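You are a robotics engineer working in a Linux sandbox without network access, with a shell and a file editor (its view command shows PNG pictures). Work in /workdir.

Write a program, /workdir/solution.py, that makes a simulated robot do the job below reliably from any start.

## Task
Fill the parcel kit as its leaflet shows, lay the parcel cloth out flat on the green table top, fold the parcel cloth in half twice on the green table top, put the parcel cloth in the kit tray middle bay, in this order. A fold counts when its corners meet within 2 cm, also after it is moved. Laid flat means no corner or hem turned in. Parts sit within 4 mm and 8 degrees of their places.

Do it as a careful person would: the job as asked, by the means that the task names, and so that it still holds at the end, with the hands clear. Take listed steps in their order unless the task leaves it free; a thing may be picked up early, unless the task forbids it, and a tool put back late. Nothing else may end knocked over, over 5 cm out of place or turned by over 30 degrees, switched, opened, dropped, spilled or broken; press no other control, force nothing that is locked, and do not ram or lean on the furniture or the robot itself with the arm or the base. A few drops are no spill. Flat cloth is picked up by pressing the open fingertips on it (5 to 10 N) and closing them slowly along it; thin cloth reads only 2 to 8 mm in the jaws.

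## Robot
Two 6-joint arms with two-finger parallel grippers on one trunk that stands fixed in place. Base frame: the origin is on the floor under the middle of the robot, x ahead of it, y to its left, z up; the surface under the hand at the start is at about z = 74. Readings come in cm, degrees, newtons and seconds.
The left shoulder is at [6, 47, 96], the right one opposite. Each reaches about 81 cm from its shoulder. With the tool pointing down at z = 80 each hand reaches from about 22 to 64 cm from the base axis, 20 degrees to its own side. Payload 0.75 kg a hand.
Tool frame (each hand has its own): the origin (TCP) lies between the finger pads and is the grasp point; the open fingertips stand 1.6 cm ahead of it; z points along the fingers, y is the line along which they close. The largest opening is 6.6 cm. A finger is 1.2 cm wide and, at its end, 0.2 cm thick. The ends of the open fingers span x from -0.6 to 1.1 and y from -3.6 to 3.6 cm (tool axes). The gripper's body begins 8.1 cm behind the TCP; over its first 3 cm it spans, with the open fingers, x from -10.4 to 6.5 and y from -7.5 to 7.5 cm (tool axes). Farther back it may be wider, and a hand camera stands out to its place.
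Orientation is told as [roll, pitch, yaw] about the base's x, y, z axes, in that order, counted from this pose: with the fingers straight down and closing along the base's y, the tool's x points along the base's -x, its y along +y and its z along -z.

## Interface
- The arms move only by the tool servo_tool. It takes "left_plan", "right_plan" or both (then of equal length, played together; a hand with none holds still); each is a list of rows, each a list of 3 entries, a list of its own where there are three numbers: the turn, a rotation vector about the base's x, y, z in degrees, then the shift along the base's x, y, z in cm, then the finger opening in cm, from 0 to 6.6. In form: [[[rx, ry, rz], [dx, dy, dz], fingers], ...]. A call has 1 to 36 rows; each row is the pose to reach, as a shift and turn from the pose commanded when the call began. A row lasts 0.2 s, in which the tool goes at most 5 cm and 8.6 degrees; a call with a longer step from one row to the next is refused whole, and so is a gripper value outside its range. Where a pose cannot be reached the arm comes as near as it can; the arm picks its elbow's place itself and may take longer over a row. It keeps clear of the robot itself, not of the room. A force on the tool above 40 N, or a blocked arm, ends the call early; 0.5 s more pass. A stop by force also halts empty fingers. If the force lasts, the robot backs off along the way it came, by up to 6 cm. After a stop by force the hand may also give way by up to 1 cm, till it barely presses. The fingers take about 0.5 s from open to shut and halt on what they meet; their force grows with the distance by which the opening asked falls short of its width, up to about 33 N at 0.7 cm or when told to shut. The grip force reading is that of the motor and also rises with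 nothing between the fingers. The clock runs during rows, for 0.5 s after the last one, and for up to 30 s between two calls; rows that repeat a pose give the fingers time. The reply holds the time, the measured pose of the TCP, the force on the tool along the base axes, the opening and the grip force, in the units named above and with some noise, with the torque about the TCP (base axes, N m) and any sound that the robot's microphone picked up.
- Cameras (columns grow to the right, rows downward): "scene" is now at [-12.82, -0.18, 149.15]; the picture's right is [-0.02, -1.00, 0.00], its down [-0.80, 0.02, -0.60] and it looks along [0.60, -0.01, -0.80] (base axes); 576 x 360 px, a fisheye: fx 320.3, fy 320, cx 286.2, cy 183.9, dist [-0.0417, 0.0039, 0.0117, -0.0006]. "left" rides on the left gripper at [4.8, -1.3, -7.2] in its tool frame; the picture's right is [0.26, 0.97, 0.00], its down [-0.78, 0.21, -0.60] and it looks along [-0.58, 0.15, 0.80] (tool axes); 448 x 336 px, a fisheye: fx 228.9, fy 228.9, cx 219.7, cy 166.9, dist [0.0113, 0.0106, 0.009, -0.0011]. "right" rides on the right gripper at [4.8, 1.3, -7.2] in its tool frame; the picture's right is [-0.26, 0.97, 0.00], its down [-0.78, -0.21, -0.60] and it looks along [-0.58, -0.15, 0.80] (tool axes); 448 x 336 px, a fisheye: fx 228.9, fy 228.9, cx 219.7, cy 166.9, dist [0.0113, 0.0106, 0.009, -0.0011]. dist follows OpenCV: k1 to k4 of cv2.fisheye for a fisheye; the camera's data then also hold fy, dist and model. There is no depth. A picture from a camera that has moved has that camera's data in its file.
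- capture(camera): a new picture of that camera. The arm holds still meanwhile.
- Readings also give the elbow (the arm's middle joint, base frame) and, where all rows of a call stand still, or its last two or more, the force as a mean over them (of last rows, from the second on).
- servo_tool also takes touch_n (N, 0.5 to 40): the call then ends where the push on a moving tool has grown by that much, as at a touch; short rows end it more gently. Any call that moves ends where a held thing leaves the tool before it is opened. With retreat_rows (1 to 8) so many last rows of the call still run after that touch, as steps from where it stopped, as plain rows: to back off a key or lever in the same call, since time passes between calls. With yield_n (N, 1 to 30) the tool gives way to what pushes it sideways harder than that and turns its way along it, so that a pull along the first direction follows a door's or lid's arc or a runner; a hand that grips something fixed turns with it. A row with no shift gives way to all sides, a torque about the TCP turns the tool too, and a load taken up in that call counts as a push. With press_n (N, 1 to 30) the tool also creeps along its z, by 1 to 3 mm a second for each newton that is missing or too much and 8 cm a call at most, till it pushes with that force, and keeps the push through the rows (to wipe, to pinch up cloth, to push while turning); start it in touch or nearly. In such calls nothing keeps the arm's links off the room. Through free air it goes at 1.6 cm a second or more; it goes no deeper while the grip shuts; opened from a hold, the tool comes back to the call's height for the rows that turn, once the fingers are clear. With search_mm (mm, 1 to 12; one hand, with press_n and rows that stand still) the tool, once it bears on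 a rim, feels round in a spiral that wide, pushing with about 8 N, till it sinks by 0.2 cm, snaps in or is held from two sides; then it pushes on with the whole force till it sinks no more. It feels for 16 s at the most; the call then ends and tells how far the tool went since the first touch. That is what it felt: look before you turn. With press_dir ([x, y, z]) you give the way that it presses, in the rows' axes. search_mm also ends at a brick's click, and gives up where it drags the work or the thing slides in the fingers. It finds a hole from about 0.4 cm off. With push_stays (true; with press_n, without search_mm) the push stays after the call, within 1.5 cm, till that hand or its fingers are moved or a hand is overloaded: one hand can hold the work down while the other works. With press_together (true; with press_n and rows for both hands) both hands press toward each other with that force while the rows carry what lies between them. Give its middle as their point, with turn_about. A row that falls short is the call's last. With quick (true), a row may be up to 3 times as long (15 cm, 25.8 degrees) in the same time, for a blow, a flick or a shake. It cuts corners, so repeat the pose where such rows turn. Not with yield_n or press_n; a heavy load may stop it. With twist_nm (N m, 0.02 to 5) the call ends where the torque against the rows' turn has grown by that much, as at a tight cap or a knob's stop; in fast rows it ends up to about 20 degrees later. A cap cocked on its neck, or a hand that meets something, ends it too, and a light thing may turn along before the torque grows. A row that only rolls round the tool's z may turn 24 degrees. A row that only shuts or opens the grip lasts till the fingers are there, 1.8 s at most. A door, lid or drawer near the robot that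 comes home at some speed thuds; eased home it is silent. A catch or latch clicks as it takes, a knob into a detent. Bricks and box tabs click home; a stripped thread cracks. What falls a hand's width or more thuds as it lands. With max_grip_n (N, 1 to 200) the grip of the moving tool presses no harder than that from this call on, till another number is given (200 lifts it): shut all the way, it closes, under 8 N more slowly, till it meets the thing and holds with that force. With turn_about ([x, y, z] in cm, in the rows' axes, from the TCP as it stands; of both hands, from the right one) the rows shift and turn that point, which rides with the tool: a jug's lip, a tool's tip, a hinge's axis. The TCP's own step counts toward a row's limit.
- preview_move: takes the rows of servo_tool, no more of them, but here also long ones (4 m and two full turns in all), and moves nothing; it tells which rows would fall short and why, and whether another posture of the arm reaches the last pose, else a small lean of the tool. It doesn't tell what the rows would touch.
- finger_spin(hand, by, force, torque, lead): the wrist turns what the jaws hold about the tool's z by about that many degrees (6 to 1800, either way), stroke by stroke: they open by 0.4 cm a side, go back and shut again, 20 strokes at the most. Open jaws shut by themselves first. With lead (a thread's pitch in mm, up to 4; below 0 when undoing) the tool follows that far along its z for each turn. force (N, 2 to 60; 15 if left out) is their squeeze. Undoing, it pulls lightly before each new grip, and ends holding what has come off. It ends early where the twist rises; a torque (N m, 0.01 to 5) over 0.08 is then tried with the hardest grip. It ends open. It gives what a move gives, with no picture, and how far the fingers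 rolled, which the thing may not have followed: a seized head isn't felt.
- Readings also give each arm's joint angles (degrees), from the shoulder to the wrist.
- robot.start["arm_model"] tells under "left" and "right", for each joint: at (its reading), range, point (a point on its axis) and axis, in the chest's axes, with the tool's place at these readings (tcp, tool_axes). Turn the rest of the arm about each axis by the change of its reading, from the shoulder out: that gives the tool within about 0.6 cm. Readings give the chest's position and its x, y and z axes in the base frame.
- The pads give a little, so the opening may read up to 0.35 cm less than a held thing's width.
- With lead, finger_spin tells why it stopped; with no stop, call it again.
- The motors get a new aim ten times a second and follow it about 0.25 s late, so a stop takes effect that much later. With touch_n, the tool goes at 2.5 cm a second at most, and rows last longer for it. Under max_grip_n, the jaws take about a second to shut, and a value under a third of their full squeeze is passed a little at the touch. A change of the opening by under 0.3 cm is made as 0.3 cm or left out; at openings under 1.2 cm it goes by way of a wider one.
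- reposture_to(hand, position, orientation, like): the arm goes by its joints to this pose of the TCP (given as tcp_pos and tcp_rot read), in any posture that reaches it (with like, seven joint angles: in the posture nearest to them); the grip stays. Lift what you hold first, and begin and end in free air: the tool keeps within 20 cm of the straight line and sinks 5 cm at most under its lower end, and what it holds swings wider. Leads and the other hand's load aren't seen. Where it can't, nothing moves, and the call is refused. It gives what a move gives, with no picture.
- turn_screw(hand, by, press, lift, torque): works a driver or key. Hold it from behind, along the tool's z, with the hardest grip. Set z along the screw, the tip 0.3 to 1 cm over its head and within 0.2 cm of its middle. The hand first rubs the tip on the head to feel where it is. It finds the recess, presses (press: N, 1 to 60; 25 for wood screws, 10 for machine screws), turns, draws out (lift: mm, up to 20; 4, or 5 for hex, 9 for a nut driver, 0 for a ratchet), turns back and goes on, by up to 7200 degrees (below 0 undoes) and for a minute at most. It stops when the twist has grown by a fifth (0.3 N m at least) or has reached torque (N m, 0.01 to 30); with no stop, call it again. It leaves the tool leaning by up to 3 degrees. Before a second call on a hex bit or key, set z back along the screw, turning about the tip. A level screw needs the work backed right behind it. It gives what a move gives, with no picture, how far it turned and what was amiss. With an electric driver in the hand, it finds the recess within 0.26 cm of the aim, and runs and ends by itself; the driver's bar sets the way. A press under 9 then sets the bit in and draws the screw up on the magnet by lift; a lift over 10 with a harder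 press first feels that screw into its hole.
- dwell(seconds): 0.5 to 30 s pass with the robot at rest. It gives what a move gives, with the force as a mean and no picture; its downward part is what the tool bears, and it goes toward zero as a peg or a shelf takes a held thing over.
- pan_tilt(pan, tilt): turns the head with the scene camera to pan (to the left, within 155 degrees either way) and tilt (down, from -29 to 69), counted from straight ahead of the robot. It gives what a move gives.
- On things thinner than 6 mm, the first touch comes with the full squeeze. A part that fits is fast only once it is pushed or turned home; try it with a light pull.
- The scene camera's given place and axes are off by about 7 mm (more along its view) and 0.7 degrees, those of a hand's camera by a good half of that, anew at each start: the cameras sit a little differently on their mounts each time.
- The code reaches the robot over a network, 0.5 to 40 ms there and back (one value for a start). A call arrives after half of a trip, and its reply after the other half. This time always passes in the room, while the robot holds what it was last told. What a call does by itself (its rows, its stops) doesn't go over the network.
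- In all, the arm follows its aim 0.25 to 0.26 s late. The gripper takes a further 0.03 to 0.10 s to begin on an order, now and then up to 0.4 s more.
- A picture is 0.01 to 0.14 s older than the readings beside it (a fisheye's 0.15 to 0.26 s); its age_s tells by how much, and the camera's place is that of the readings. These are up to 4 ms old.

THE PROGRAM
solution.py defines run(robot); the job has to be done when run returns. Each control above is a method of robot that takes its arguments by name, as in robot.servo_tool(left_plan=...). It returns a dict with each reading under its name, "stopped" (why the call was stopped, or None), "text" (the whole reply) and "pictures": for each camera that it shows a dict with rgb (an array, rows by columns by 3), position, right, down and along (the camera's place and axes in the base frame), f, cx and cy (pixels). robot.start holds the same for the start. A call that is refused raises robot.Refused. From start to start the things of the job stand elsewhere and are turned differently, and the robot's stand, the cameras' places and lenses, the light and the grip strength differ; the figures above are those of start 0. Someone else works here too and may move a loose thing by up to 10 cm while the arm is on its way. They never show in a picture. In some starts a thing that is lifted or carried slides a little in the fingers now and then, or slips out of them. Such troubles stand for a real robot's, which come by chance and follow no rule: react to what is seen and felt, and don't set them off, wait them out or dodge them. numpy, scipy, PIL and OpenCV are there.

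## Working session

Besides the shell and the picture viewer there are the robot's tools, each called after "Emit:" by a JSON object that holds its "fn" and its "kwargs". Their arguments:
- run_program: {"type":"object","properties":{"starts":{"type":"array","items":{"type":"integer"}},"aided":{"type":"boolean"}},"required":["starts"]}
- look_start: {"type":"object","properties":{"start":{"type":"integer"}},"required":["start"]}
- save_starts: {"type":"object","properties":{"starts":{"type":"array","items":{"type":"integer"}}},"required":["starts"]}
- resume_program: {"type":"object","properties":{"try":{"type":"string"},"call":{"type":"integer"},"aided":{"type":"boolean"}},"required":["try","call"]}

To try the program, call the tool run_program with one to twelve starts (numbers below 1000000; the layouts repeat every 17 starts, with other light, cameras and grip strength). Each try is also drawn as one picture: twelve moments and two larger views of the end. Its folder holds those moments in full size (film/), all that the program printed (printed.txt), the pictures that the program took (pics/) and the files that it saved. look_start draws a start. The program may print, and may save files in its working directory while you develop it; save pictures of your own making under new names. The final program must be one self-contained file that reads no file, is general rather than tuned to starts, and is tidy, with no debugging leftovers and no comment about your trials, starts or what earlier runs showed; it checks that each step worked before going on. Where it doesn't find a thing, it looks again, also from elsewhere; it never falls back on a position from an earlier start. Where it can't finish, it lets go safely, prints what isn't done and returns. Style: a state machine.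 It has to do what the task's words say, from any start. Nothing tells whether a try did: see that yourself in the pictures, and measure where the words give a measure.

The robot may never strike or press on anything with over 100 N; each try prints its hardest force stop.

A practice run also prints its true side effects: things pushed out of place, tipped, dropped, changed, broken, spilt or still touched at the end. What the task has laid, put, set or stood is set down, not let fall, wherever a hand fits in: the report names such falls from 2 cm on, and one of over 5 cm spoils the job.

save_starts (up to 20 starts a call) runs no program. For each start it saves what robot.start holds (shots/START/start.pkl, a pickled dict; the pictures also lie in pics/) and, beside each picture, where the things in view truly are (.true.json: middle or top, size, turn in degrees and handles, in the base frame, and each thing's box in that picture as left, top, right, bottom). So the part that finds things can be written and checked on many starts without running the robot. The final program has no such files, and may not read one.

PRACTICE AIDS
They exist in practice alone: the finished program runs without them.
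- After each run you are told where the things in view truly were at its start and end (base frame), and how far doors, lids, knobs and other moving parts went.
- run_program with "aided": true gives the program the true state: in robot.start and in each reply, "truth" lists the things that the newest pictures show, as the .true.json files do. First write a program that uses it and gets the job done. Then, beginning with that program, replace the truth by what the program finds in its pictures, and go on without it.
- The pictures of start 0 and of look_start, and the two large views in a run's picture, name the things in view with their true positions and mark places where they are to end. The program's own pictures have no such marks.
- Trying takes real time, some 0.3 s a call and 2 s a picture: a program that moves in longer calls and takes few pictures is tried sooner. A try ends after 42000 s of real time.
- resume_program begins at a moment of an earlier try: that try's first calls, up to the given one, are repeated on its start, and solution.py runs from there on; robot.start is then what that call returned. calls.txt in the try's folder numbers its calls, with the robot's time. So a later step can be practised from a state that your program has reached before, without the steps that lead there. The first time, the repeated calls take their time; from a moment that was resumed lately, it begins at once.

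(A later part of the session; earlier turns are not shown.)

```bash
cd /workdir && cat src/b_vision.py
```

```text
# ---------------------------------------------------------------- pictures

# Each material runs from a lit to a shaded end in (log R/G, log G/B, log G), all taken
# relative to the table top in the same picture; the last number is its spread in colour.
MATERIALS = {
    "table": ((0.00, 0.00, 0.15), (0.04, -0.01, -0.9), 0.050),
    "black": ((0.37, -0.21, -0.5), (0.35, -0.17, -1.9), 0.055),
    "robot": ((0.36, -0.13, -0.6), (0.33, -0.05, -2.2), 0.055),
    "pink": ((0.63, -0.26, 0.35), (0.72, -0.27, -0.6), 0.045),
    "cavity": ((0.75, -0.28, -0.6), (0.95, -0.28, -1.5), 0.060),
    "wood": ((0.61, 0.17, 0.25), (0.72, 0.30, -0.9), 0.045),
    "thread": ((0.50, 0.12, 0.45), (0.50, 0.15, -0.5), 0.045),
    "amber": ((0.62, 0.50, 0.25), (0.70, 1.15, -0.4), 0.085),
    "cap": ((-0.20, 0.16, 0.25), (-0.42, 0.30, -0.5), 0.070),
    "white": ((0.35, -0.14, 0.90), (0.35, -0.12, -0.2), 0.030),
    "tinted": ((0.34, -0.05, 0.45), (0.28, 0.08, -0.35), 0.032),
    "cloth": ((0.41, -0.10, 0.70), (0.42, -0.05, -0.6), 0.030),
    "wax": ((0.85, -0.20, 0.05), (1.50, -0.03, -0.9), 0.085),
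    "handle": ((0.62, -0.05, -0.5), (0.78, 0.12, -1.4), 0.075),
}
STAND = (np.array([-30.0, -59.0, 0.0]), np.array([17.9, 59.0, 83.7]))


class View:
    """A picture, the pose of its camera, and which pixels the robot itself hides."""

    def __init__(self, picture, frame, reference=None):
        self.lens = tuple(picture[k] for k in ("f", "fy", "cx", "cy", "dist"))
        self.frame = frame
        self.rgb = np.asarray(picture["rgb"], np.uint8)
        self.hidden = np.zeros(self.rgb.shape[:2], np.uint8)
        self.arm = self.q = None
        self.floor = 0.0
        logs = self.logs().reshape(-1, 3)[::5]
        green = logs[(logs[:, 0] < -0.14) & (logs[:, 1] > 0.05) & (logs[:, 2] > 3.8)]
        if len(green) < 0.02 * len(logs) and reference is not None:
            self.reference = reference
        else:
            green = green[norm(green[:, :2] - np.median(green[:, :2], 0)) < 0.08]
            self.reference = np.median(green, 0)
        self.maps = None

    def logs(self):
        L = np.log(cv2.GaussianBlur(self.rgb.astype(np.float32), (0, 0), 0.7) + 4)
        return np.dstack([L[..., 0] - L[..., 1], L[..., 1] - L[..., 2], L[..., 1]])

    def share(self, *materials):
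        """For each pixel, the chance that it shows one of these materials."""
        if self.maps is None:
            colour = self.logs() - self.reference.astype(np.float32)
            noise = 0.015 * np.exp(-np.minimum(colour[..., 2], 0))
            odds = {}
            for name, (lit, shaded, spread) in MATERIALS.items():
                scale = np.float32([1 / spread, 1 / spread, 1 / 0.16])
                way = np.float32(np.subtract(shaded, lit)) * scale
                miss = (colour - np.float32(lit)) * scale
                miss -= np.clip(miss @ way / (way @ way), 0, 1)[..., None] * way
                widen = 1 + (noise / spread) ** 2
                square = (miss[..., 0] ** 2 + miss[..., 1] ** 2) / widen + miss[..., 2] ** 2
                odds[name] = (1 + square / 6) ** -4.5
            total = sum(odds.values()) + 0.004
            self.maps = {name: np.uint8(255 * value / total) for name, value in odds.items()}
        return sum(self.maps[name].astype(np.float32) for name in materials) / 255

    def covered(self):
        """For each pixel, how surely it shows something other than the green top."""
        return np.clip((self.logs()[..., 0] - np.float32(self.reference[0]) - 0.15) / 0.2, 0, 1)

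    @property
    def eye(self):
        return pos(self.frame)

    def pixel(self, points):
        local = (np.asarray(points) - self.eye) @ self.frame[:3, :3]
        f, fy, cx, cy, k = self.lens
        radius = norm(local[..., :2]) + 1e-9
        angle = np.minimum(np.arctan2(radius, local[..., 2]), 1.6)
        a2 = angle * angle
        bent = angle * (1 + a2 * (k[0] + a2 * (k[1] + a2 * (k[2] + a2 * k[3])))) / radius
        return np.stack([cx + f * bent * local[..., 0], cy + fy * bent * local[..., 1]], -1)

    def hide(self, points, grow=0):
        """Marks the convex body with these corners as hidden."""
        a, b = np.triu_indices(len(points), 1)
        share = np.linspace(0, 1, 5)[:, None, None]
        pixels = self.pixel((points[a] * share + points[b] * (1 - share)).reshape(-1, 3))
        hull = cv2.convexHull(np.int32(pixels.round()))
        cv2.fillConvexPoly(self.hidden, hull, 1)
        if grow:
            cv2.polylines(self.hidden, [hull], True, 1, 2 * grow)

    def hide_fingers(self, T, opening):
        for finger in finger_points(opening, (TIP, -5, -7)):
            self.hide(apply(T, finger), 4)
        dark = cv2.morphologyEx(np.uint8(self.share("black", "robot") > 0.3), cv2.MORPH_OPEN, np.ones((3, 3)))
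        self.hidden &= cv2.dilate(cv2.morphologyEx(dark, cv2.MORPH_CLOSE, np.ones((9, 9))), np.ones((7, 7)))

    def hide_balls(self, centres, radii):
        for (u, v), size in zip(self.pixel(centres), self.lens[0] * radii / norm(centres - self.eye)):
            cv2.circle(self.hidden, (int(u), int(v)), int(size) + 2, 1, -1)

    def sees(self, points):
        u = self.pixel(points)
        height, width = self.hidden.shape
        inside = (u > 2).all(-1) & (u < (width - 3, height - 3)).all(-1)
        inside &= norm(u - self.lens[2:4]) < 1.08 * self.lens[0]
        rays = points - self.eye
        drop = np.clip((STAND[1][2] - self.eye[2]) / np.minimum(rays[..., 2], -1e-6), 0, 1)
        behind_stand = (drop < 1) & (self.eye[0] + drop * rays[..., 0] < STAND[1][0])
        inside &= points[..., 2] > self.floor
        return inside & ~behind_stand & (sample(self.hidden, u, cv2.INTER_NEAREST) == 0)


def sample(image, pixels, how=cv2.INTER_LINEAR):
    flat = np.float32(pixels).reshape(-1, 2)
    count = len(flat)
    flat = np.vstack([flat, np.zeros((1024 - count % 1024, 2), np.float32)]).reshape(-1, 1024, 2)
    values = cv2.remap(image, flat, None, how, borderMode=cv2.BORDER_REPLICATE)
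    return values.reshape((-1,) + image.shape[2:])[:count].reshape(np.shape(pixels)[:-1] + image.shape[2:])


class Chart:
    """A grid over a level patch, rows along x and columns along y."""

    def __init__(self, low, high, step):
        self.low, self.step = np.array(low[:2], float), step
        axes = [np.arange(a, b, step) for a, b in zip(low[:2], high[:2])]
        self.xy = mesh(*axes).reshape(len(axes[0]), len(axes[1]), 2)

    def draw(self, view, image, z):
        """The image as it lies at height z, and where the view sees it."""
        points = on_table(self.xy, z - TABLE)
        return sample(image, view.pixel(points)), view.sees(points)

    def place(self, cells):
        return self.low + self.step * np.asarray(cells, float)

    def cell(self, xy):
        return (np.asarray(xy)[..., :2] - self.low) / self.step


# ---------------------------------------------------------------- shapes

def box_distance(points, half):
    beyond = np.abs(points) - half
    return norm(np.maximum(beyond, 0)) + np.minimum(beyond.max(-1), 0)


def line_edge(a, b, outward, step=0.45):
    a, b = np.array([*a, 0.0]), np.array([*b, 0.0])
    count = max(2, int(norm(b - a) / step))
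    points = a + (np.arange(count)[:, None] + 0.5) / count * (b - a)
    return np.hstack([points, np.tile(np.r_[unit(b - a), outward, 0], (count, 1))])


def box_edges(x, half_x, half_y, sense=1, trim=0.15):
    return ([line_edge((x - half_x + trim, s * half_y), (x + half_x - trim, s * half_y), (0, s * sense))
             for s in (1, -1)]
            + [line_edge((x + s * half_x, trim - half_y), (x + s * half_x, half_y - trim), (s * sense, 0))
               for s in (1, -1)])


def ring(count):
    return turn(2, (np.arange(count) + 0.5) * 360 / count)[..., 0]


class Slab:
    """A thing known by its level top, in which its origin lies; x is its long axis."""

    def evidence(self, view, chart, z):
        values, seen = chart.draw(view, view.share(*self.materials), z)
        return np.float32((2 * values - 1) * seen)

    def search(self, views, low, high, z, yaws, count=3):
        """The likeliest level poses whose origin lies between low and high."""
        step = 0.35
        margin = round((norm(self.half[:2]) + 1.5) / step) * step
        chart = Chart(np.array(low[:2]) - margin, np.array(high[:2]) + margin + step, step)
        evidence = sum(self.evidence(view, chart, z) for view in views) / len(views)
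        cells = Chart((-margin, -margin), (margin + step / 2,) * 2, step).xy
        found = []
        for yaw in yaws:
            pattern = np.float32(self.pattern(cells @ turn(2, yaw)[:2, :2]))
            scores = cv2.matchTemplate(evidence, pattern, cv2.TM_CCORR) / np.abs(pattern).sum()
            for _ in range(count):
                _, score, _, (j, i) = cv2.minMaxLoc(scores)
                found.append((score, chart.place((i, j)) + margin, yaw))
                cv2.circle(scores, (j, i), 8, -1, -1)
        best = []
        for score, xy, yaw in sorted(found, key=lambda entry: -entry[0]):
            if all(norm(xy - b[1]) > 2.5 or abs(wrap(yaw - b[2], 180)) > 12 for b in best):
                best.append((score, xy, yaw))
        return [pose([*xy, z], turn(2, yaw)) for _, xy, yaw in best[:count]]

    def edges(self, T, eye):
        return apply(T, self.lines[:, :3]), self.lines[:, 3:6] @ T[:3, :3].T, self.lines[:, 6:] @ T[:3, :3].T

    def distance(self, points):
        return box_distance(points + self.half[2] * Z, self.half)

    def beside(self, T, spots):
        """How far these spots lie outside its outline."""
        return box_distance(apply(inv(T), on_table(spots))[..., :2], self.half[:2])


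class Block(Slab):
    """A foam block; holes are (x, half width, whether square)."""

    half = np.array([12.4, 2.6, 2.0])
    top = TABLE + 4
    width, squeeze, give = 5.2, 7, 2.2
    skin = mesh(np.linspace(-12.4, 12.4, 13), (-2.6, 2.6), (-4.0, 0.0))

    def __init__(self, name, materials, holes):
        self.name, self.materials, self.holes = name, materials, holes
        lines = box_edges(0, *self.half[:2])
        for x, size, square in holes:
            if square:
                lines += box_edges(x, size, size, -1, 0.0)
            else:
                radial = ring(int(15 * size))
                lines.append(np.hstack([x * X + size * radial, np.cross(Z, radial), -radial]))
        self.lines = np.vstack(lines)

    def squashed(self, width):
        """The block as it looks between fingers that read this width."""
        block, share = copy.copy(self), min(1.0, (width + 0.12) / self.width)
        block.lines, block.skin = self.lines * np.tile((1, share, 1), 3), self.skin * (1, share, 1)
        return block

    def pattern(self, xy):
        beyond = (np.abs(xy) - self.half[:2]).max(-1)
        weights = np.where(beyond < 0, 1.0, np.where(beyond < 1.2, -1.0, 0.0))
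        for x, size, _ in self.holes:
            weights[norm(xy - (x, 0)) < size] = -1.0
        return weights

    def evidence(self, view, chart, z):
        if "black" not in self.materials:
            return super().evidence(view, chart, z)
        brightness = view.logs()[..., 2] - view.reference[2]
        top = view.share(*self.materials) * np.clip((brightness + 1.25) / 0.3, 0.3, 1)
        values, seen = chart.draw(view, np.float32(top), z)
        return np.float32((2 * values - 1) * seen)

    def respond(self, view, T, profile, width):
        """How much each place along each profile looks like the rim of the top face."""
        inner = apply(T, self.lines[:, :3] - 0.35 * self.lines[:, 6:])
        seen = view.sees(inner)
        own = sample(view.share(*self.materials), view.pixel(inner))
        colours = np.log(sample(view.rgb, view.pixel(inner)) + 8.0)
        if (seen & (own > 0.3)).sum() < 10:
            return np.zeros(profile(0).shape[:2])
        top = np.median(colours[seen & (own > 0.3)], 0)
        miss = np.log((profile(-3) + profile(-4) + profile(-5)) / 3 + 8) - top
        shade = miss.mean(-1)
        alike = np.exp(-0.5 * ((shade / 0.2) ** 2 + (norm(miss - shade[..., None]) / 0.09) ** 2))
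        step = norm(profile(-1) + profile(-2) - profile(1) - profile(2)) / 2 / np.exp(top).mean()
        return alike * np.sqrt(step / 0.12) * 0.8


class Tray(Slab):
    name = "kit tray"
    materials = ("wood",)
    half = np.array([12.9, 15.6, 1.5])
    top = TABLE + 3
    SIDE_BAY = 12.57
    MIDDLE_BAY = (12.5, 9.45)
    FLOOR = -2.6

    def __init__(self):
        self.lines = np.vstack(box_edges(0, 12.75, 15.45, 1, 0.6)
                               + [line_edge((-12, s * 9.7), (12, s * 9.7), (0, s)) for s in (1, -1)])

    def distance(self, points):
        bay = box_distance(points - (50 + self.FLOOR) * Z, (*self.MIDDLE_BAY, 50))
        return np.maximum(super().distance(points), -bay)

    def pieces(self):
        """The corners of convex pieces that cover it when it is filled."""
        return [mesh((-12.9, 12.9), (-15.6, 15.6), (-3, 0)), mesh((-11, 11), (-14.3, 14.3), (0, 6.6))]

    def pattern(self, xy):
        beyond = (np.abs(xy) - self.half[:2]).max(-1)
        return np.where(beyond < -2, 0.1, np.where(beyond < 0, 1.0, np.where(beyond < 1.5, -1.0, 0.0)))

    def respond(self, view, T, profile, width):
        """How much each place along each profile looks like the bright top of a thin wall."""
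        gap = np.clip(np.round(0.55 * width), 3, 9).astype(int)
        middle = (profile(-1) + profile(0) + profile(1)) / 3
        a, b = (middle[..., :2].sum(-1) - profile(s * gap)[..., :2].sum(-1) for s in (1, -1))
        woody = (middle[..., 0] > 1.08 * middle[..., 1]) & (middle[..., 1] > 1.12 * middle[..., 2])
        return woody * np.sqrt(np.maximum(0.8 * np.minimum(a, b) + 0.1 * (a + b), 0) / 12)


class Leaflet:
    """A board that leans back on a prop; its origin is the middle of its lower edge."""
    name = "leaflet"
    WIDTH, DEPTH, TOP = 42.0, 19.3, np.array([13.2, 0.0, 26.5])

    def distance(self, points):
        return np.max([points @ np.cross(unit(self.TOP), Y), points[..., 0] - self.DEPTH,
                       box_distance(points[..., 1:], (self.WIDTH / 2, self.TOP[2]))], 0)

    def pieces(self):
        """The corners of convex pieces that cover it."""
        ends = np.linspace(-0.53, 0.53, 5)[:, None, None] * self.WIDTH * Y + [-0.3 * X, self.TOP + Z, self.DEPTH * X]
        return [np.vstack(pair) for pair in zip(ends, ends[1:])]

    def outline(self, grow):
        up, across = unit(self.TOP), np.linspace(-0.48, 0.48, 30)[:, None] * self.WIDTH * Y
        sides = [np.linspace(0.05, 0.95, 14)[:, None] * self.TOP + s * (self.WIDTH / 2 + grow) * Y for s in (1, -1)]
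        return np.vstack([across - grow * up, across[::2] + self.TOP + grow * up] + sides)

    def search(self, views):
        """The likeliest pose, and its score: paper inside the outline, and none outside."""
        def best(spots, yaws, grow):
            poses = pose(on_table(np.repeat(spots, len(yaws), 0)), turn(2, np.tile(yaws, len(spots))))
            inner, outer = (apply(poses, self.outline(g)) for g in (-grow, grow))
            steps = counts = 0
            for view in views:
                paper, seen = view.share("white", "cloth", "tinted"), view.sees(inner)
                steps += ((sample(paper, view.pixel(inner)) - sample(paper, view.pixel(outer))) * seen).sum(1)
                counts += seen.sum(1)
            scores = steps / (counts + 20)
            return scores.max(), poses[scores.argmax()]

        _, T = best(mesh(np.arange(40, 70, 1.5), np.arange(-10, 55, 1.5)), np.arange(-12, 13, 4), 1.0)
        _, T = best(around(pos(T), 2, 0.4), heading(T[:, 0]) + np.arange(-4, 5), 0.6)
        return best(around(pos(T), 0.6, 0.15), heading(T[:, 0]) + np.arange(-3, 4) / 3, 0.35)


class Heap:
    """The cloth as a soft obstacle, from its mask on a chart."""
    name = "parcel cloth"

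    def __init__(self, chart, mask):
        outside, inside = (cv2.distanceTransform(np.uint8(m), cv2.DIST_L2, 5) for m in (~mask, mask))
        self.chart, self.gaps = chart, np.float32(chart.step * (outside - inside))

    def distance(self, points):
        gaps = sample(self.gaps, self.chart.cell(points)[..., ::-1])
        above = points[..., 2] - TABLE - np.clip(-1.2 * gaps, 0, 5.5)
        return np.where(gaps > 0, np.hypot(gaps, above), above) + 0.5


class Part:
    """A slim part along z, its origin in its foot, made of convex pieces.

    A piece is (materials, [(z, radius), ...]); grip is the height at which it is held.
    """

    squeeze, give = 14, 0.6

    def __init__(self, name, pieces, grip, sides=24, reversible=False):
        self.name, self.pieces, self.grip, self.sides, self.reversible = name, pieces, grip, sides, reversible
        self.profile = np.array([level for _, levels in pieces for level in levels])
        self.length, self.radius = self.profile.max(0)
        self.materials = tuple({m for materials, _ in pieces for m in materials})
        self.width = 2 * np.interp(grip, *self.profile.T)
        corners = ring(sides) / np.cos(np.pi / sides) ** (sides == 4)
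        self.hulls = [np.vstack([r * corners + z * Z for z, r in levels]) for _, levels in pieces]
        self.skin = np.vstack([self.radius * ring(6) + z * Z for z in np.linspace(0, self.length, 5)])

    def distance(self, points):
        radial = np.abs(points[..., :2]).max(-1) if self.sides == 4 else norm(points[..., :2])
        return box_distance(np.stack([radial, points[..., 2] - self.length / 2], -1), (self.radius, self.length / 2))

    def edges(self, T, eye):
        """Points on the outline seen from eye, with the directions along and across it."""
        ray = unit(apply(T, self.length / 2 * Z) - eye)
        across = unit(np.cross(ray, X if abs(ray[0]) < 0.8 else Y))
        axes = np.array([across, np.cross(ray, across), ray]).T

        def flat(points):
            local = (points - eye) @ axes
            return local[:, :2] / np.maximum(local[:, 2:], 0.5)

        corners = [apply(T, hull) for hull in self.hulls]
        corners = [c[cv2.convexHull(np.float32(1000 * flat(c)), returnPoints=False).ravel()] for c in corners]
        points, along, outward = [], [], []
        for own in corners:
            sides = np.roll(own, -1, 0) - own
            counts = np.maximum(norm(sides) / 0.3, 1).astype(int)
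            index = np.repeat(np.arange(len(own)), counts)
            share = (np.arange(len(index)) - (np.cumsum(counts) - counts)[index] + 0.5) / counts[index]
            p = own[index] + share[:, None] * sides[index]
            n = unit(np.cross(sides[index], p - eye))
            n *= np.sign(((p - own.mean(0)) * n).sum(1))[:, None]
            free = np.ones(len(p), bool)
            for other in corners:
                if other is not own:
                    polygon = flat(other)
                    side = np.roll(polygon, -1, 0) - polygon
                    offset = flat(p + 0.1 * n)[:, None] - polygon
                    cross = side[:, 0] * offset[..., 1] - side[:, 1] * offset[..., 0]
                    free &= (cross > 0).any(1) & (cross < 0).any(1)
            points.append(p[free])
            along.append(unit(sides[index])[free])
            outward.append(n[free])
        return np.vstack(points), np.vstack(along), np.vstack(outward)

    def respond(self, view, T, profile, width):
        """How much each place along each profile looks like this part's outline."""
        own = view.share(*self.materials)
        inside = (profile(-3, own) + profile(-5, own) + profile(-7, own)) / 3
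        outside = (profile(3, own) + profile(5, own) + profile(7, own)) / 3
        near, far = profile(-1) + profile(-2), profile(1) + profile(2)
        step = norm(near - far) / ((near + far).mean(-1) / 2 + 30)
        return np.sqrt(np.clip(inside + 0.05, 0, 0.7) * (1 - 0.8 * outside) * step / 0.03)

    def score(self, view, feet, axes):
        """For many placements: colour evidence for the part (about -1 to 1), and how much of it is in view."""
        rays = unit(feet + axes * self.length / 2 - view.eye)
        side = unit(np.cross(axes, rays) + 1e-4 * X)
        up = np.cross(rays, side)
        slant = np.abs((axes * rays).sum(-1))[:, None]
        rim = np.maximum(0.35, 2.2 * norm(feet - view.eye)[:, None] / view.lens[0])
        inner, outer = [], []
        for (materials, levels), z in itertools.product(self.pieces, np.linspace(0.04, 0.96, 9) * self.length):
            if levels[0][0] <= z < levels[-1][0]:
                r = np.interp(z, *np.array(levels).T)
                middle = feet + z * axes
                inner += [(materials, middle + s * r * side) for s in (-0.55, 0, 0.55)]
                outer += [middle + s * (self.radius + rim) * side for s in (-1, 1)]
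        for z, s in ((0, -1), (self.length, 1)):
            outer += [feet + z * axes + s * (self.radius * slant + rim) * up + k * self.radius * side
                      for k in (-0.6, -0.2, 0.2, 0.6)]
        own = view.share(*self.materials)
        points = np.array([p for _, p in inner])
        pixels, seen = view.pixel(points), view.sees(points)
        inside = sample(own, pixels)
        if len(self.pieces) > 1:
            for materials, _ in self.pieces:
                rows = [m == materials for m, _ in inner]
                inside[rows] = (inside[rows] + sample(view.share(*materials), pixels[rows])) / 2
        outer = np.array(outer)
        seen_outside = view.sees(outer)
        outside = (sample(own, view.pixel(outer)) * seen_outside).sum(0) / np.maximum(seen_outside.sum(0), 1)
        value = (inside * seen).sum(0) / np.maximum(seen.sum(0), 1) - outside
        return value, np.minimum(seen.mean(0), seen_outside.mean(0)) ** 2

    def lying(self, xy, yaw):
        R = turn(2, yaw) @ turn(1, 90)
        return pose(on_table(xy, self.profile[0, 1]) - self.length / 2 * R[..., 2], R)

    def rate(self, views, poses):
        values, weights = np.array([self.score(view, pos(poses), poses[:, :3, 2]) for view in views]).swapaxes(0, 1)
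        return (values * weights).sum(0) / (weights.sum(0) + 0.15)

    def search(self, views, spots, lying, count=4):
        """The likeliest (score, pose) on the table at these spots, standing or lying."""
        height = self.radius if lying else 0.55 * self.length
        middles = on_table(spots, height)
        votes = [(sample(view.share(*self.materials), view.pixel(middles)) - 0.3) * view.sees(middles)
                 for view in views]
        spots = spots[np.sum(votes, 0) > 0]
        if not len(spots):
            return []
        if lying:
            spots = spots[::1 + len(spots) // 700]
            yaws = np.arange(0, 180 if self.reversible else 360, 10)
            poses = self.lying(np.repeat(spots, len(yaws), 0), np.tile(yaws, len(spots)))
        else:
            poses = pose(on_table(spots))
        scores = self.rate(views, poses)
        middles = pos(poses) + self.length / 2 * poses[:, :3, 2]
        best = []
        while len(best) < count and scores.max() > 0.15:
            k = scores.argmax()
            best.append((scores[k], poses[k]))
            scores[norm(middles - middles[k]) < (1.8 if lying else 2.5)] = 0
        return best


class Fit:
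    """A shape's pose, refined on its edges in some views.

    slack is the doubt about the first pose: degrees about, then cm along, the axes of frame.
    """

    def __init__(self, views, shape, T, slack, reaches=(5, 3, 2), frame=None, trust=4.0):
        frame = pose(pos(T)) if frame is None else frame
        basis = np.kron(np.eye(2), frame[:3, :3])
        basis[3:, :3] = np.radians(np.cross(frame[:3, :3].T, pos(T) - pos(frame))).T
        basis *= slack
        x = np.zeros(6)
        self.T = T
        for reach in reaches:
            found = [self.measure(view, shape, reach) for view in views]
            rows, misses, strong = (np.concatenate(column) for column in zip(*found))
            J, misses = rows[strong] @ basis, misses[strong]
            step = np.zeros(6)
            for scale in np.geomspace(reach, max(0.35, reach / 6), 5):
                weights = trust / (1 + ((misses - J @ step) / scale) ** 2) / max(1, scale) ** 2
                step = np.linalg.solve(J.T * weights @ J + np.eye(6), J.T @ (weights * misses) - x)
            x += step
            twist = basis @ x
            self.T = pose(pos(T) + twist[3:], rot(twist[:3]) @ T[:3, :3])
        good = np.abs(misses - J @ step) < 0.9
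        self.count = int(good.sum())
        self.quality = self.count / (len(strong) + 10)
        self.information = rows[strong][good].T @ rows[strong][good]

    def measure(self, view, shape, reach):
        """For each edge point in view: its motion across the edge for a twist, its miss, and if it was found."""
        points, along, outward = shape.edges(self.T, view.eye)
        u = view.pixel(points)
        slopes = np.stack([(view.pixel(points + 0.01 * axis) - u) / 0.01 for axis in (X, Y, Z)], -1)
        tangent = unit(np.einsum("nij,nj->ni", slopes, along))
        normal = tangent[:, ::-1] * (1, -1)
        width = np.einsum("ni,nij,nj->n", normal, slopes, outward)
        normal *= np.sign(width)[:, None]
        steps = np.arange(-2 * reach - 10, 2 * reach + 11)
        zoom = np.maximum(1, view.lens[0] / norm(points - view.eye) / 15)
        normal, tangent = normal * zoom[:, None], tangent * zoom[:, None]
        grid = u[:, None] + 0.5 * steps[:, None] * normal[:, None]
        columns, lines, cache = np.arange(10, len(steps) - 10), np.arange(len(u))[:, None], {}

        def profile(shift, image=None):
            """Values along each normal, moved outward by shift half pixels."""
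            key = image is None
            if key not in cache:
                source = view.rgb.astype(np.float32) if key else image
                cache[key] = sum(sample(source, grid + s * tangent[:, None]) for s in (-1, 0, 1)) / 3
            return cache[key][lines, columns + np.reshape(shift, (-1, 1))]

        response = shape.respond(view, self.T, profile, np.abs(width) / zoom)
        best = np.clip((response * np.exp(-0.1 * (steps[columns] / reach) ** 2)).argmax(1), 1, len(columns) - 2)
        a, b, c = (response[lines[:, 0], best + k] for k in (-1, 0, 1))
        misses = 0.5 * (steps[columns][best] + np.clip(0.5 * (a - c) / np.minimum(a - 2 * b + c, -1e-6), -1, 1))
        across = np.einsum("ni,nij->nj", normal, slopes) / zoom[:, None] ** 2
        rows = np.hstack([np.radians(np.cross(points - pos(self.T), across)), across])
        seen = view.sees(points)
        return rows[seen], misses[seen], ((b > 1) & (b >= a) & (b >= c))[seen]


TRAY = Tray()
BLACK = Block("black foam block", ("black", "robot"),
              [(-9.0, 1.82, False), (-3.0, 1.72, False), (3.0, 1.72, False), (9.0, 1.82, False)])
PINK = Block("pink foam block", ("pink",),
             [(-9.3, 1.12, False), (-4.65, 0.92, True), (0, 1.32, False), (4.65, 0.92, True), (9.3, 1.12, False)])
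REEL = Part("thread reel", [(("thread",), [(0, 1.68), (6.2, 1.68)])], 5.5, reversible=True)
BOTTLE = Part("gum bottle", [(("amber", "cloth"), [(0, 1.6), (5.4, 1.6), (6.3, 1.05)]),
                             (("cap",), [(6.3, 1.05), (7.9, 1.05)])], 5.2)
CANDLE = Part("candle", [(("white", "tinted"), [(0, 1.0), (8.0, 1.0)])], 6.7)
WAX = Part("wax stick", [(("wax",), [(0, 0.8), (9.0, 0.8)])], 7.5, sides=4, reversible=True)
SEAL = Part("parcel seal", [(("amber",), [(0, 1.2), (0.45, 1.2), (1.0, 0.55)]), (("amber",), [(1.0, 0.5), (1.7, 0.5)]),
                            (("handle",), [(1.7, 0.55), (5.4, 1.2), (7.3, 1.15), (8.4, 0.45)])], 6.6)
LEAFLET = Leaflet()
```

```bash
cd /workdir && ls runs | tr '\n' ' '; echo; for s in 0 1 2 3 4 5 6 8 13 15; do echo "== $s"; grep -E "RETRY" runs/009_start$s/log.txt | cut -c1-110 | awk '{c[$0]++; print}' | head -6; done
```

```text
002_start0 003_start0 003_start10 003_start7 004_start0 005_start0 006_start0 007_start0 008_start0 008_start1 008_start2 009_start0 009_start1 009_start13 009_start15 009_start2 009_start3 009_start4 009_start5 009_start6 009_start8 010_start0 010_start1 010_start10 010_start13 010_start15 010_start16 010_start2 010_start3 010_start4 010_start5 010_start6 010_start8 011_start0 012_start3 013_start0 
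== 0
[89 196] RETRY the kit tray is not where it was
[106 227] RETRY the kit tray is not where it was
[169 338] RETRY the fingers shut to 0.0 cm, not on the thread reel
[427 804] RETRY no reach
== 1
== 2
[77 154] RETRY the black foam block does not go in
[145 285] RETRY the black foam block is not where it was
[413 757] RETRY no reach
== 3
[81 154] RETRY the black foam block is not seen in its place
[88 166] RETRY no black foam block is in sight
[94 177] RETRY no black foam block is in sight
[100 187] RETRY no black foam block is in sight
[106 198] RETRY no black foam block is in sight
== 4
== 5
[219 410] RETRY the fingers shut to 0.0 cm, not on the wax stick
[298 556] RETRY the parcel seal has left the fingers
[367 652] RETRY no reach
== 6
[37 75] RETRY the black foam block is not where it was
[86 162] RETRY the black foam block does not go in
[97 182] RETRY the black foam block is not where it was
[102 196] RETRY the black foam block is not where it was
== 8
[86 188] RETRY the kit tray is not where it was
[103 219] RETRY the kit tray is not where it was
[120 250] RETRY the kit tray is not where it was
[131 268] RETRY the pink foam block is not where it was
== 13
[85 196] RETRY the black foam block is not seen in its place
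[92 206] RETRY no black foam block is in sight
[98 217] RETRY no black foam block is in sight
[104 229] RETRY no black foam block is in sight
[110 239] RETRY no black foam block is in sight
== 15
[218 442] RETRY the candle is not where it was
```

```bash
cd /workdir && for s in 0 1 2 3 5 6 8 13 15; do echo "== $s"; grep -E "\] (inspect|   held|host|lower|shows|seated|grip)" runs/009_start$s/log.txt | grep -n "" | head -13 | grep -E "held|host|lower|shows|seated" | head -7| cut -c1-190 | sed 's/^[0-9]*://; s/  */ /g'; done
```

```text
== 0
[43 90] held False mine-true [-0.86 0.31 -0.15] true [31.9, 47.0, 81.0] yaw 26.0 tilt 1
[45 96] held False mine-true [-0.5 0.34 -0.19] true [29.4, 4.7, 91.5] yaw -68.0 tilt 1
[56 128] held False mine-true [-0.03 0.09 -0.04] true [34.1, -20.4, 82.3] yaw 90.0 tilt 1
[56 128] host 60 0.81 [ 0.08 0.03 -0.01] [0.11 0.26 0.08] mine-true [-0.07 0.02 0. ] true [34.0, -33.0, 75.5] yaw -90.0 tilt 0
[62 135] lower [-0.09 -0.08 -0.14] [-4.4 -2.7 2.2] 3.63
[63 136] lower [-0.1 -0.09 -0.05] [-6.3 -3.9 2. ] 3.63
[67 142] lower [-0.05 0.02 0.14] [ 0.7 -0.2 5.5] 4.03
== 1
[41 83] held False mine-true [ 0.22 0.48 -0.11] true [43.2, 34.3, 80.8] yaw 111.0 tilt 0
[43 88] held False mine-true [ 0.62 0.33 -0.16] true [28.4, -5.3, 91.1] yaw 67.0 tilt 1
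[53 115] held False mine-true [ 1.08 0.44 -0.17] true [38.9, -30.6, 82.1] yaw 90.0 tilt 1
[53 115] host 104 0.87 [-0.02 -0.05 -0.04] [-0.05 -0.26 -0.13] mine-true [1.24 0.4 0. ] true [39.0, -43.0, 75.5] yaw -90.0 tilt 0
[57 120] lower [-0.03 -0. 0.07] [-6.1 -2.1 1.8] 3.60
[58 122] lower [ 0.05 -0.02 0.03] [-4.7 -1.5 2.5] 3.60
[62 127] lower [ 0.11 -0.01 0.2 ] [ 0.9 -0.7 4.7] 4.00
== 2
[43 87] held False mine-true [ 0.18 0.37 -0.15] true [32.4, 42.1, 81.1] yaw 111.0 tilt 0
[45 94] held False mine-true [ 0.49 0.27 -0.12] true [28.7, 4.7, 91.4] yaw 112.0 tilt 0
[56 127] held False mine-true [ 0.77 0.48 -0.02] true [34.1, -25.6, 82.2] yaw -90.0 tilt 1
[56 127] host 111 0.85 [-0.06 0.04 -0.11] [-0.08 -0.2 0.03] mine-true [1.08 0.28 0. ] true [34.0, -38.0, 75.5] yaw -90.0 tilt 0
[58 130] lower [0.08 0.09 0.15] [-1.2 0.1 3.5] 3.70
[59 132] lower [0.13 0.08 0.77] [ 0.8 -0.2 12.1] 3.73
[61 133] held True mine-true [ 0.73 0.47 -0.13] true [34.1, -25.6, 81.8] yaw -89.0 tilt 6
== 3
[41 83] held False mine-true [ 0.11 -0.18 -0.1 ] true [38.4, 30.3, 80.8] yaw -83.0 tilt 0
[43 87] held False mine-true [-0.04 -0.17 -0.24] true [29.2, 5.3, 91.2] yaw -67.0 tilt 1
[54 121] held False mine-true [-0.35 -0.1 -0.04] true [34.0, -35.3, 82.4] yaw 90.0 tilt 0
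[54 121] host 103 0.90 [-0.04 -0.14 -0.05] [-0.18 -0.18 -0.21] mine-true [-0.32 -0.11 0. ] true [34.0, -48.0, 75.5] yaw -90.0 tilt 0
[60 128] lower [-0.01 -0.03 0.06] [-2.2 -1. 2.5] 3.77
[61 129] lower [0.16 0. 0.56] [-5.1 -1. 9.9] 3.84
[63 131] held True mine-true [-0.53 -0.07 0.07] true [34.2, -35.6, 82.0] yaw 90.0 tilt 6
== 5
[42 85] held False mine-true [ 0.14 0.01 -0.12] true [32.9, 23.9, 80.9] yaw -80.0 tilt 0
[44 90] held False mine-true [ 0.23 0.02 -0.13] true [28.8, 4.9, 91.1] yaw -68.0 tilt 0
[55 124] held False mine-true [ 0.37 -0.05 -0.09] true [33.7, -35.3, 82.3] yaw 90.0 tilt 1
[55 124] host 117 0.89 [ 0.12 0.11 -0.14] [0.09 0.3 0.09] mine-true [ 0.39 -0.22 0. ] true [34.0, -48.0, 75.5] yaw -90.0 tilt 0
[59 130] lower [-0.13 -0.07 -0.22] [-4.8 -0.6 1.5] 3.49
[60 131] lower [ 0.02 -0.01 -0.21] [-2.1 0.4 2.1] 3.49
[64 136] lower [-0.11 -0.03 -0.08] [-1.3 0.2 3. ] 3.99
== 6
[46 91] held False mine-true [-0.49 0.13 -0.2 ] true [35.3, 28.9, 81.0] yaw -90.0 tilt 0
[48 95] held False mine-true [-0.02 0.11 -0.18] true [29.0, 5.1, 90.8] yaw -68.0 tilt 1
[59 129] held False mine-true [-0.02 0.27 -0.17] true [38.8, -30.3, 82.2] yaw 90.0 tilt 1
[59 129] host 111 0.87 [ 0.05 -0. -0.01] [-0.06 -0.11 0.05] mine-true [0.03 0.27 0. ] true [39.0, -43.0, 75.5] yaw -90.0 tilt 0
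[64 135] lower [ 0.01 -0.04 0.08] [0.4 0.7 2.5] 3.61
[65 137] lower [0.12 0.02 0.69] [-8.4 -3.7 12.3] 3.63
[67 138] held False mine-true [-0.23 0.31 -0.11] true [38.9, -30.6, 82.0] yaw 91.0 tilt 6
== 8
[42 84] held False mine-true [ 0.46 -0.43 -0.15] true [35.0, 38.0, 81.0] yaw 32.0 tilt 1
[44 90] held False mine-true [-0.07 -0.3 0.55] true [29.2, 5.3, 90.5] yaw -66.0 tilt 4
[55 122] held False mine-true [-0.37 -0.39 0.04] true [38.8, -30.5, 81.9] yaw 91.0 tilt 2
[55 122] host 49 0.77 [ 0.07 0.05 -0.06] [0.23 0.18 0.25] mine-true [-0.67 -0.53 0. ] true [39.0, -43.0, 75.5] yaw -90.0 tilt 0
[59 127] lower [-0.07 0.03 -0.02] [-1.2 0.1 2.2] 3.75
[60 129] lower [-0.1 0.03 0.1 ] [-7.2 -2.7 2.3] 3.77
[64 134] lower [0.09 0.02 0.22] [0.6 0.6 4.5] 3.98
== 13
[61 144] held False mine-true [-0.09 0.34 -0.05] true [35.4, 33.5, 80.9] yaw -70.0 tilt 0
[63 148] held False mine-true [0.16 0.36 0.06] true [28.7, 4.7, 91.2] yaw -68.0 tilt 0
[74 181] held False mine-true [ 0.48 0.4 -0.09] true [34.1, -35.5, 82.3] yaw 90.0 tilt 0
[74 181] host 56 0.84 [-0. 0.08 -0. ] [-0.11 -0.14 -0.36] mine-true [0.7 0.37 0. ] true [34.0, -48.0, 75.5] yaw -90.0 tilt 0
[78 186] lower [-0.05 0.01 0.02] [-7.9 -2. 6.5] 3.77
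[79 187] lower [0.1 0.04 0.27] [-0.7 -0.9 9.2] 3.83
[83 194] lower [-0. 0.02 -0.2 ] [1.8 0.3 3. ] 3.88
== 15
[70 172] held False mine-true [-0.3 0.02 -0.01] true [33.7, 23.6, 81.0] yaw -88.0 tilt 0
[72 176] held False mine-true [-0.45 0.02 0.06] true [29.2, 5.1, 90.9] yaw -67.0 tilt 0
[83 208] held False mine-true [-0.39 -0.06 -0.11] true [34.1, -35.4, 82.2] yaw 90.0 tilt 1
[83 208] host 112 0.88 [-0.04 -0.04 -0.04] [-0.19 -0.44 -0.01] mine-true [-0.36 -0.1 0. ] true [34.0, -48.0, 75.5] yaw -90.0 tilt 0
[85 211] lower [-0.24 -0.05 -0.14] [-3.2 -1.4 2.3] 3.63
[86 213] lower [-0.19 -0.04 -0.06] [-6.1 -1.5 2.2] 3.63
[90 218] lower [-0.29 -0.08 0.02] [-2.1 -0.7 3.9] 4.02
```

```bash
cd /workdir && f(){ awk -v a=$2 -v b=$3 '{n=substr($1,2)+0; if(n>=a&&n<=b) print}' runs/009_start$1/log.txt | grep -v -E "slab|learn|CHECKPOINT" | sed 's/  */ /g' | cut -c1-${4:-200}; }; echo == 8; f 8 84 131 170 | grep -v inspect | head -24; echo == 15; f 15 205 235 200 | head -12; echo == 5; f 5 288 312 200 | head -14; echo == 6; f 6 30 42 200 | head; grep slab runs/009_start6/log.txt | awk '{n=substr($1,2)+0; if(n>=35&&n<=42) print}' | cut -c1-140
```

```text
== 8
[86 188] held False mine-true [-0.73 -0.5 -0.02] true [38.9, -55.4, 82.2] yaw 91.0 tilt 1
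[86 188] host 0 0.00 [0. 0. 0.] [0. 0. 0.] mine-true [-0.49 -0.48 0. ] true [38.9, -43.0, 75.5] yaw -90.0 tilt 0
[86 188] RETRY the kit tray is not where it was
[91 198] held False mine-true [-0.66 -0.8 -0.15] true [57.4, -44.5, 79.1] yaw 1.0 tilt 1
[93 201] set down P(57.00 -45.00 78.00|x 90.0|z 0.000 0.000 1.000) [-0.1 0.03 -0.02] [-9.7 3. 2.6] P(56.99 -52.66 77.68|x 90.1|z 0.005 0.557 -0.831)
[95 204] plan pink foam block P(57.00 -45.00 78.00|x 90.0|z 0.000 0.000 1.000) 0.54 right (P(57.00 -45.00 77.99|x 90.0|z 0.000 0.208 -0.978) seat)
[97 206] spot pink foam block P(56.97 -44.90 78.00|x 89.8|z 0.000 0.000 1.000) [-0.03 0.1 0. ] mine-true [-0.53 -0.8 0. ] true [57.5, -44.1, 76.0] yaw 1.0 tilt 0 grasp P(
[99 211] grip pink foam block 4.53 5.20 [ 3.1 -0.7 1.6]
[101 213] held False mine-true [-0.51 -0.7 -0.13] true [57.6, -44.1, 81.1] yaw 1.0 tilt 1
[103 219] held False mine-true [-0.73 -0.45 -0.06] true [38.7, -55.4, 81.8] yaw 90.0 tilt 1
[103 219] host 2 0.17 [-0.26 0. -0.05] [ 0.1 0.14 -0.47] mine-true [-0.49 -0.48 0. ] true [38.9, -43.0, 75.5] yaw -90.0 tilt 0
[103 219] RETRY the kit tray is not where it was
[108 230] held True mine-true [-0.73 -0.83 -0.16] true [57.7, -44.2, 78.1] yaw -179.0 tilt 2
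[110 233] set down P(57.00 -45.00 78.00|x -90.0|z 0.000 0.000 1.000) [0.21 0.01 0.18] [1.4 0.6 3.2] P(57.01 -44.95 78.75|x -90.7|z 0.023 -0.193 -0.981)
[112 236] plan pink foam block P(57.00 -45.00 78.00|x -90.0|z 0.000 0.000 1.000) 0.42 right (P(57.00 -45.00 77.90|x -90.0|z 0.000 0.000 -1.000) seat)
[114 238] spot pink foam block P(57.35 -45.13 78.00|x -89.7|z 0.000 0.000 1.000) [ 0.35 -0.13 0. ] mine-true [-0.65 -0.83 0. ] true [58.0, -44.3, 76.0] yaw -179.0 tilt 0 
[114 238] track candle 0.02 ()
[116 242] grip pink foam block 4.67 5.20 [4.4 0.6 3.9]
[118 244] held False mine-true [-0.64 -0.85 -0.16] true [58.0, -44.3, 81.0] yaw -179.0 tilt 1
[120 250] held False mine-true [-0.77 -0.46 -0.11] true [39.0, -55.5, 81.9] yaw 91.0 tilt 1
[120 250] host 1 0.09 [-0.16 0. -0.03] [ 0.07 0.1 -0.31] mine-true [-0.49 -0.48 0. ] true [38.9, -43.0, 75.5] yaw -90.0 tilt 0
[120 250] RETRY the kit tray is not where it was
[123 254] route: tight -0.58 [18.2 1.5] P(24.20 -57.79 106.19|x 160.1|z 0.005 -0.004 -1.000) P(48.07 -13.46 81.09|x -135.2|z 0.002 -0.013 -1.000)
[125 261] held False mine-true [ 0.11 -0.25 -0.63] true [48.0, -12.9, 80.4] yaw 136.0 tilt 21
== 15
[206 421] grip candle 1.91 2.00 [-1.5 -3.2 3.8]
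[208 423] inspect candle ((34 0.69 [-0.07 -0.05 -0. ] [ 0.31 -0.05 -0. ]) (41 0.65 [-0.2 -0.11 0.94] [ 1.25 -1.81 0. ]))
[208 423] held False mine-true [-0.28 0.01 -0.28] true [23.1, 2.4, 82.8] yaw -62.0 tilt 1
[210 430] inspect candle ((28 0.52 [-0.05 -0.02 -0.01] [ 0.13 0.1 -0. ]) (38 0.72 [-0.08 -0.07 0.19] [-0.08 1.26 -0. ]))
[210 430] held True mine-true [-0.41 0.01 -0.19] true [43.5, -60.6, 85.3] yaw -152.0 tilt 0
[210 430] host 110 0.65 [-0.03 -0. 0.17] [ 0.13 -0.01 0.26] mine-true [-0.33 -0.12 0. ] true [34.0, -60.6, 76.4] yaw 91.0 tilt 0
[212 433] lower [ 0.06 0.07 -0. ] [0.4 0.1 2. ] 1.91
[213 435] lower [-0.03 0.08 -0.01] [-0.2 0.9 4.2] 1.91
[216 439] shows candle 0.84
[216 439] seated candle mine-true [-0.37 -0.14 -0.2 ] true [43.3, -60.5, 78.6] yaw -151.0 tilt 0
[216 439] plan candle P(64.54 -65.35 75.00|x 100.6|z 0.166 -0.986 -0.000) 10.43 right (P(65.20 -70.89 76.27|x -84.8|z 0.249 -0.305 -0.919) set down)
[218 442] track candle 0.08 ((0.21 (65.20 -72.90) 0.00))
== 5
[289 542] inspect parcel seal ((27 0.51 [ 0.05 0.02 -0.02] [-0.25 0.31 -0. ]) (26 0.54 [ 0.1 0.05 -0.2 ] [-0.38 -0.45 -0. ]))
[289 542] held False mine-true [ 0.6 0.02 -0.04] true [38.4, -29.4, 83.1] yaw 9.0 tilt 0
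[291 547] inspect parcel seal ((19 0.38 [ 0.03 0.01 -0.01] [-0.06 0.13 -0. ]) (31 0.62 [ 0.2 0.09 -0.21] [-0.19 0.2 -0. ]))
[291 547] held True mine-true [ 0.56 -0.25 0.17] true [33.5, -60.4, 85.5] yaw -49.0 tilt 1
[291 547] host 30 0.47 [-0.09 0.02 0.03] [-0.01 0.07 -0.07] mine-true [ 0.41 -0.25 0. ] true [33.9, -60.6, 76.4] yaw 90.0 tilt 0
[297 554] lower [-0.01 -0.04 0.03] [-1. -0.2 5.2] 1.92
[298 556] lower [0.06 0.03 0.12] [-0.4 -0.1 12.7] 1.32
[298 556] RETRY the parcel seal has left the fingers
[302 561] shows parcel seal 0.27
[304 563] survey ()
[306 563] shot heap (((37.20 -3.40 74.10) (48.60 1.30 75.80) (61.50 -9.30 74.10) (43.20 -18.30 74.10)) 0.27 79.80) w 5.56 6.55 tcp [ 23.63 57.92 106.06] [ 23.87 -57.88 106.09]
[309 572] shot heap (((37.20 -3.40 74.10) (48.60 1.30 75.80) (61.50 -9.30 74.10) (43.20 -18.30 74.10)) 0.27 79.80) w 5.56 6.55 tcp [40.97 -3.16 93.34] [ 23.89 -57.94 106.21]
[311 574] shot heap (((37.20 -3.40 74.10) (48.60 1.30 75.80) (61.50 -9.30 74.10) (43.20 -18.30 74.10)) 0.27 79.80) w 5.56 6.55 tcp [44.37 -3.74 91.66] [ 23.89 -57.95 106.23]
== 6
[35 66] calibration [[-0.93 0.07 0.21 1.1 1.62 -1.49 -0.05 0.44 0.36 -0.1 -0. -0.87]
[35 66] marks P(39.03 -42.73 77.00|x 0.4|z 0.000 0.000 1.000) P(34.52 29.13 78.00|x -0.1|z 0.000 0.000 1.000) P(35.69 20.90 78.00|x 0.3|z 0.000 0.000 1.000)
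[35 66] front 20.90 [0. 0. 0. 0. 0. 0. 0. 0. 0. 0. 0.1 0.3 0.6 0.7 0.7 0.7 0.7 0.7 0.7 0.7 0.6 0.6 0.6 0.6 0.6 0.6 0.6 0.5 0.5 0.5 0.5 0.5 0.5]
[35 66] survey ((thread reel 0.93 (29.70 10.00)) (thread reel 0.92 (43.20 13.60)) (thread reel 0.25 (30.20 7.30)) (thread reel 0.19 (29.70 12.70)) (gum bottle 0.67 (34.20 -12.00)) (gum bottle 0.57 (36
[35 66] thread reel P(29.87 9.77 74.01|x -0.0|z 0.000 0.000 1.000) mine-true [-0.33 0.27 0.01] true [30.2, 9.5, 77.1] yaw 5.0 tilt 0
[35 66] thread reel P(43.09 13.57 74.01|x -0.0|z 0.000 0.000 1.000) mine-true [-0.41 0.27 0.01] true [43.5, 13.3, 77.1] yaw 149.0 tilt 0
[35 66] gum bottle P(34.00 -11.93 74.00|x -0.0|z 0.000 -0.000 1.000) mine-true [-0.2 0.47 0.05] true [34.2, -12.4, 77.9] yaw -114.0 tilt 0
[35 66] gum bottle P(37.02 -2.31 74.01|x 0.0|z 0.000 -0.000 1.000) mine-true [-0.28 0.29 0.06] true [37.3, -2.6, 77.9] yaw -96.0 tilt 0
[35 66] candle P(39.64 5.94 74.01|x -0.0|z -0.000 -0.000 1.000) mine-true [-0.36 0.24 -0.19] true [40.0, 5.7, 78.2] yaw -70.0 tilt 0
[35 66] candle P(41.05 -15.82 74.01|x 0.0|z -0.000 0.000 1.000) mine-true [-0.15 0.48 -0.19] true [41.2, -16.3, 78.2] yaw -77.0 tilt 0
[35 66] slab kit tray 166 0.50 P(39.56 -42.86 76.73|x 0.5|z 0.001 -0.005 1.000)
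[37 75] slab black foam block 43 0.28 P(34.48 29.08 77.98|x -0.4|z -0.000 -0.001 1.000)
[37 75] slab black foam block 45 0.22 P(40.48 29.06 78.02|x -0.2|z 0.001 -0.001 1.000)
[40 80] slab kit tray 184 0.52 P(39.19 -42.88 76.81|x 0.1|z 0.001 0.001 1.000)
[40 80] slab black foam block 189 0.78 P(34.73 29.27 77.62|x -0.2|z -0.001 0.002 1.000)
[40 80] slab pink foam block 166 0.75 P(35.44 20.81 78.39|x 0.4|z 0.002 -0.004 1.000)
[42 85] slab black foam block 61 0.34 P(34.54 29.07 77.92|x -0.2|z -0.003 -0.001 1.000)
```

```bash
cd /workdir && grep -E "candle" runs/009_start15/log.txt | grep -v survey | awk '{n=substr($1,2)+0; if(n<=235) print}' | sed 's/  */ /g' | cut -c1-210 | grep -v -E "inspect|grip" | head -12; ls runs/009_start6/dbg | head -4; ls runs/009_start8/dbg | grep -E "0086|0125|0131"; cat dev/m.py; python3 - <<'E'
import sys; sys.path.insert(0,'dev')
from PIL import Image
fs=['runs/009_start6/dbg/0037_lost.jpg','runs/009_start8/dbg/0086_host.jpg','runs/009_start0/dbg/0089_host.jpg']
W=Image.new('RGB',(448*3,336))
for k,f in enumerate(fs): W.paste(Image.open(f).resize((448,336)),(448*k,0))
W.save('pics/a.png')
E
```

```text
[63 154] candle P(22.92 2.69 74.01|x 0.0|z -0.000 -0.000 1.000) mine-true [-0.28 0.09 -0.19] true [23.2, 2.6, 78.2] yaw -62.0 tilt 0
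[63 154] candle P(64.54 -65.35 75.00|x 100.6|z 0.166 -0.986 -0.000) mine-true [ 26.11 -50.29 -3.2 ] true [39.1, -19.0, 78.2] yaw -69.0 tilt 0
[202 413] plan candle P(22.92 2.69 74.01|x 0.0|z -0.000 -0.000 1.000) 0.08 right (P(22.72 2.64 81.01|x 15.0|z 0.000 0.000 -1.000) seat)
[204 417] track candle 0.79 ((0.81 (23.10 2.70) 1.00))
[204 417] spot candle P(22.98 2.65 74.00|x -0.0|z -0.000 0.000 1.000) [ 0.06 -0.04 -0. ] mine-true [-0.22 0.05 -0.2 ] true [23.2, 2.6, 78.2] yaw -62.0 tilt 0 grasp P(22.72 2.64 81.01|x 15.0|z 0.000 0.000 -1.000
[216 439] shows candle 0.84
[216 439] seated candle mine-true [-0.37 -0.14 -0.2 ] true [43.3, -60.5, 78.6] yaw -151.0 tilt 0
[216 439] plan candle P(64.54 -65.35 75.00|x 100.6|z 0.166 -0.986 -0.000) 10.43 right (P(65.20 -70.89 76.27|x -84.8|z 0.249 -0.305 -0.919) set down)
[218 442] track candle 0.08 ((0.21 (65.20 -72.90) 0.00))
[218 442] RETRY the candle is not where it was
[221 450] plan candle P(71.45 -76.57 75.00|x 102.5|z -0.074 0.997 0.000) inf None (None None)
[233 469] plan candle P(71.45 -76.57 75.00|x 102.5|z -0.074 0.997 0.000) inf None (None None)
0004_scene.jpg
0037_lost.jpg
0040_recover.jpg
0042_spot.jpg
0086_host.jpg
0086_inspect.jpg
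0125_inspect.jpg
0131_lost.jpg
# usage: m.py run cols scale pattern...   montage of dbg pictures
import sys,glob; sys.path.insert(0,'/workdir/dev')
from cam import *
run,cols,scale=sys.argv[1],int(sys.argv[2]),float(sys.argv[3])
fs=[f for p in sys.argv[4:] for f in sorted(glob.glob(f'/workdir/runs/{run}/{p}' if '/' in p else f'/workdir/runs/{run}/dbg/*{p}*'))]
mont([np.array(Image.open(f).convert('RGB')) for f in fs],cols,'/workdir/pics/a.png',scale,[f.split('/')[-3][-8:]+' '+f.split('/')[-1] for f in fs]);print(len(fs))
```

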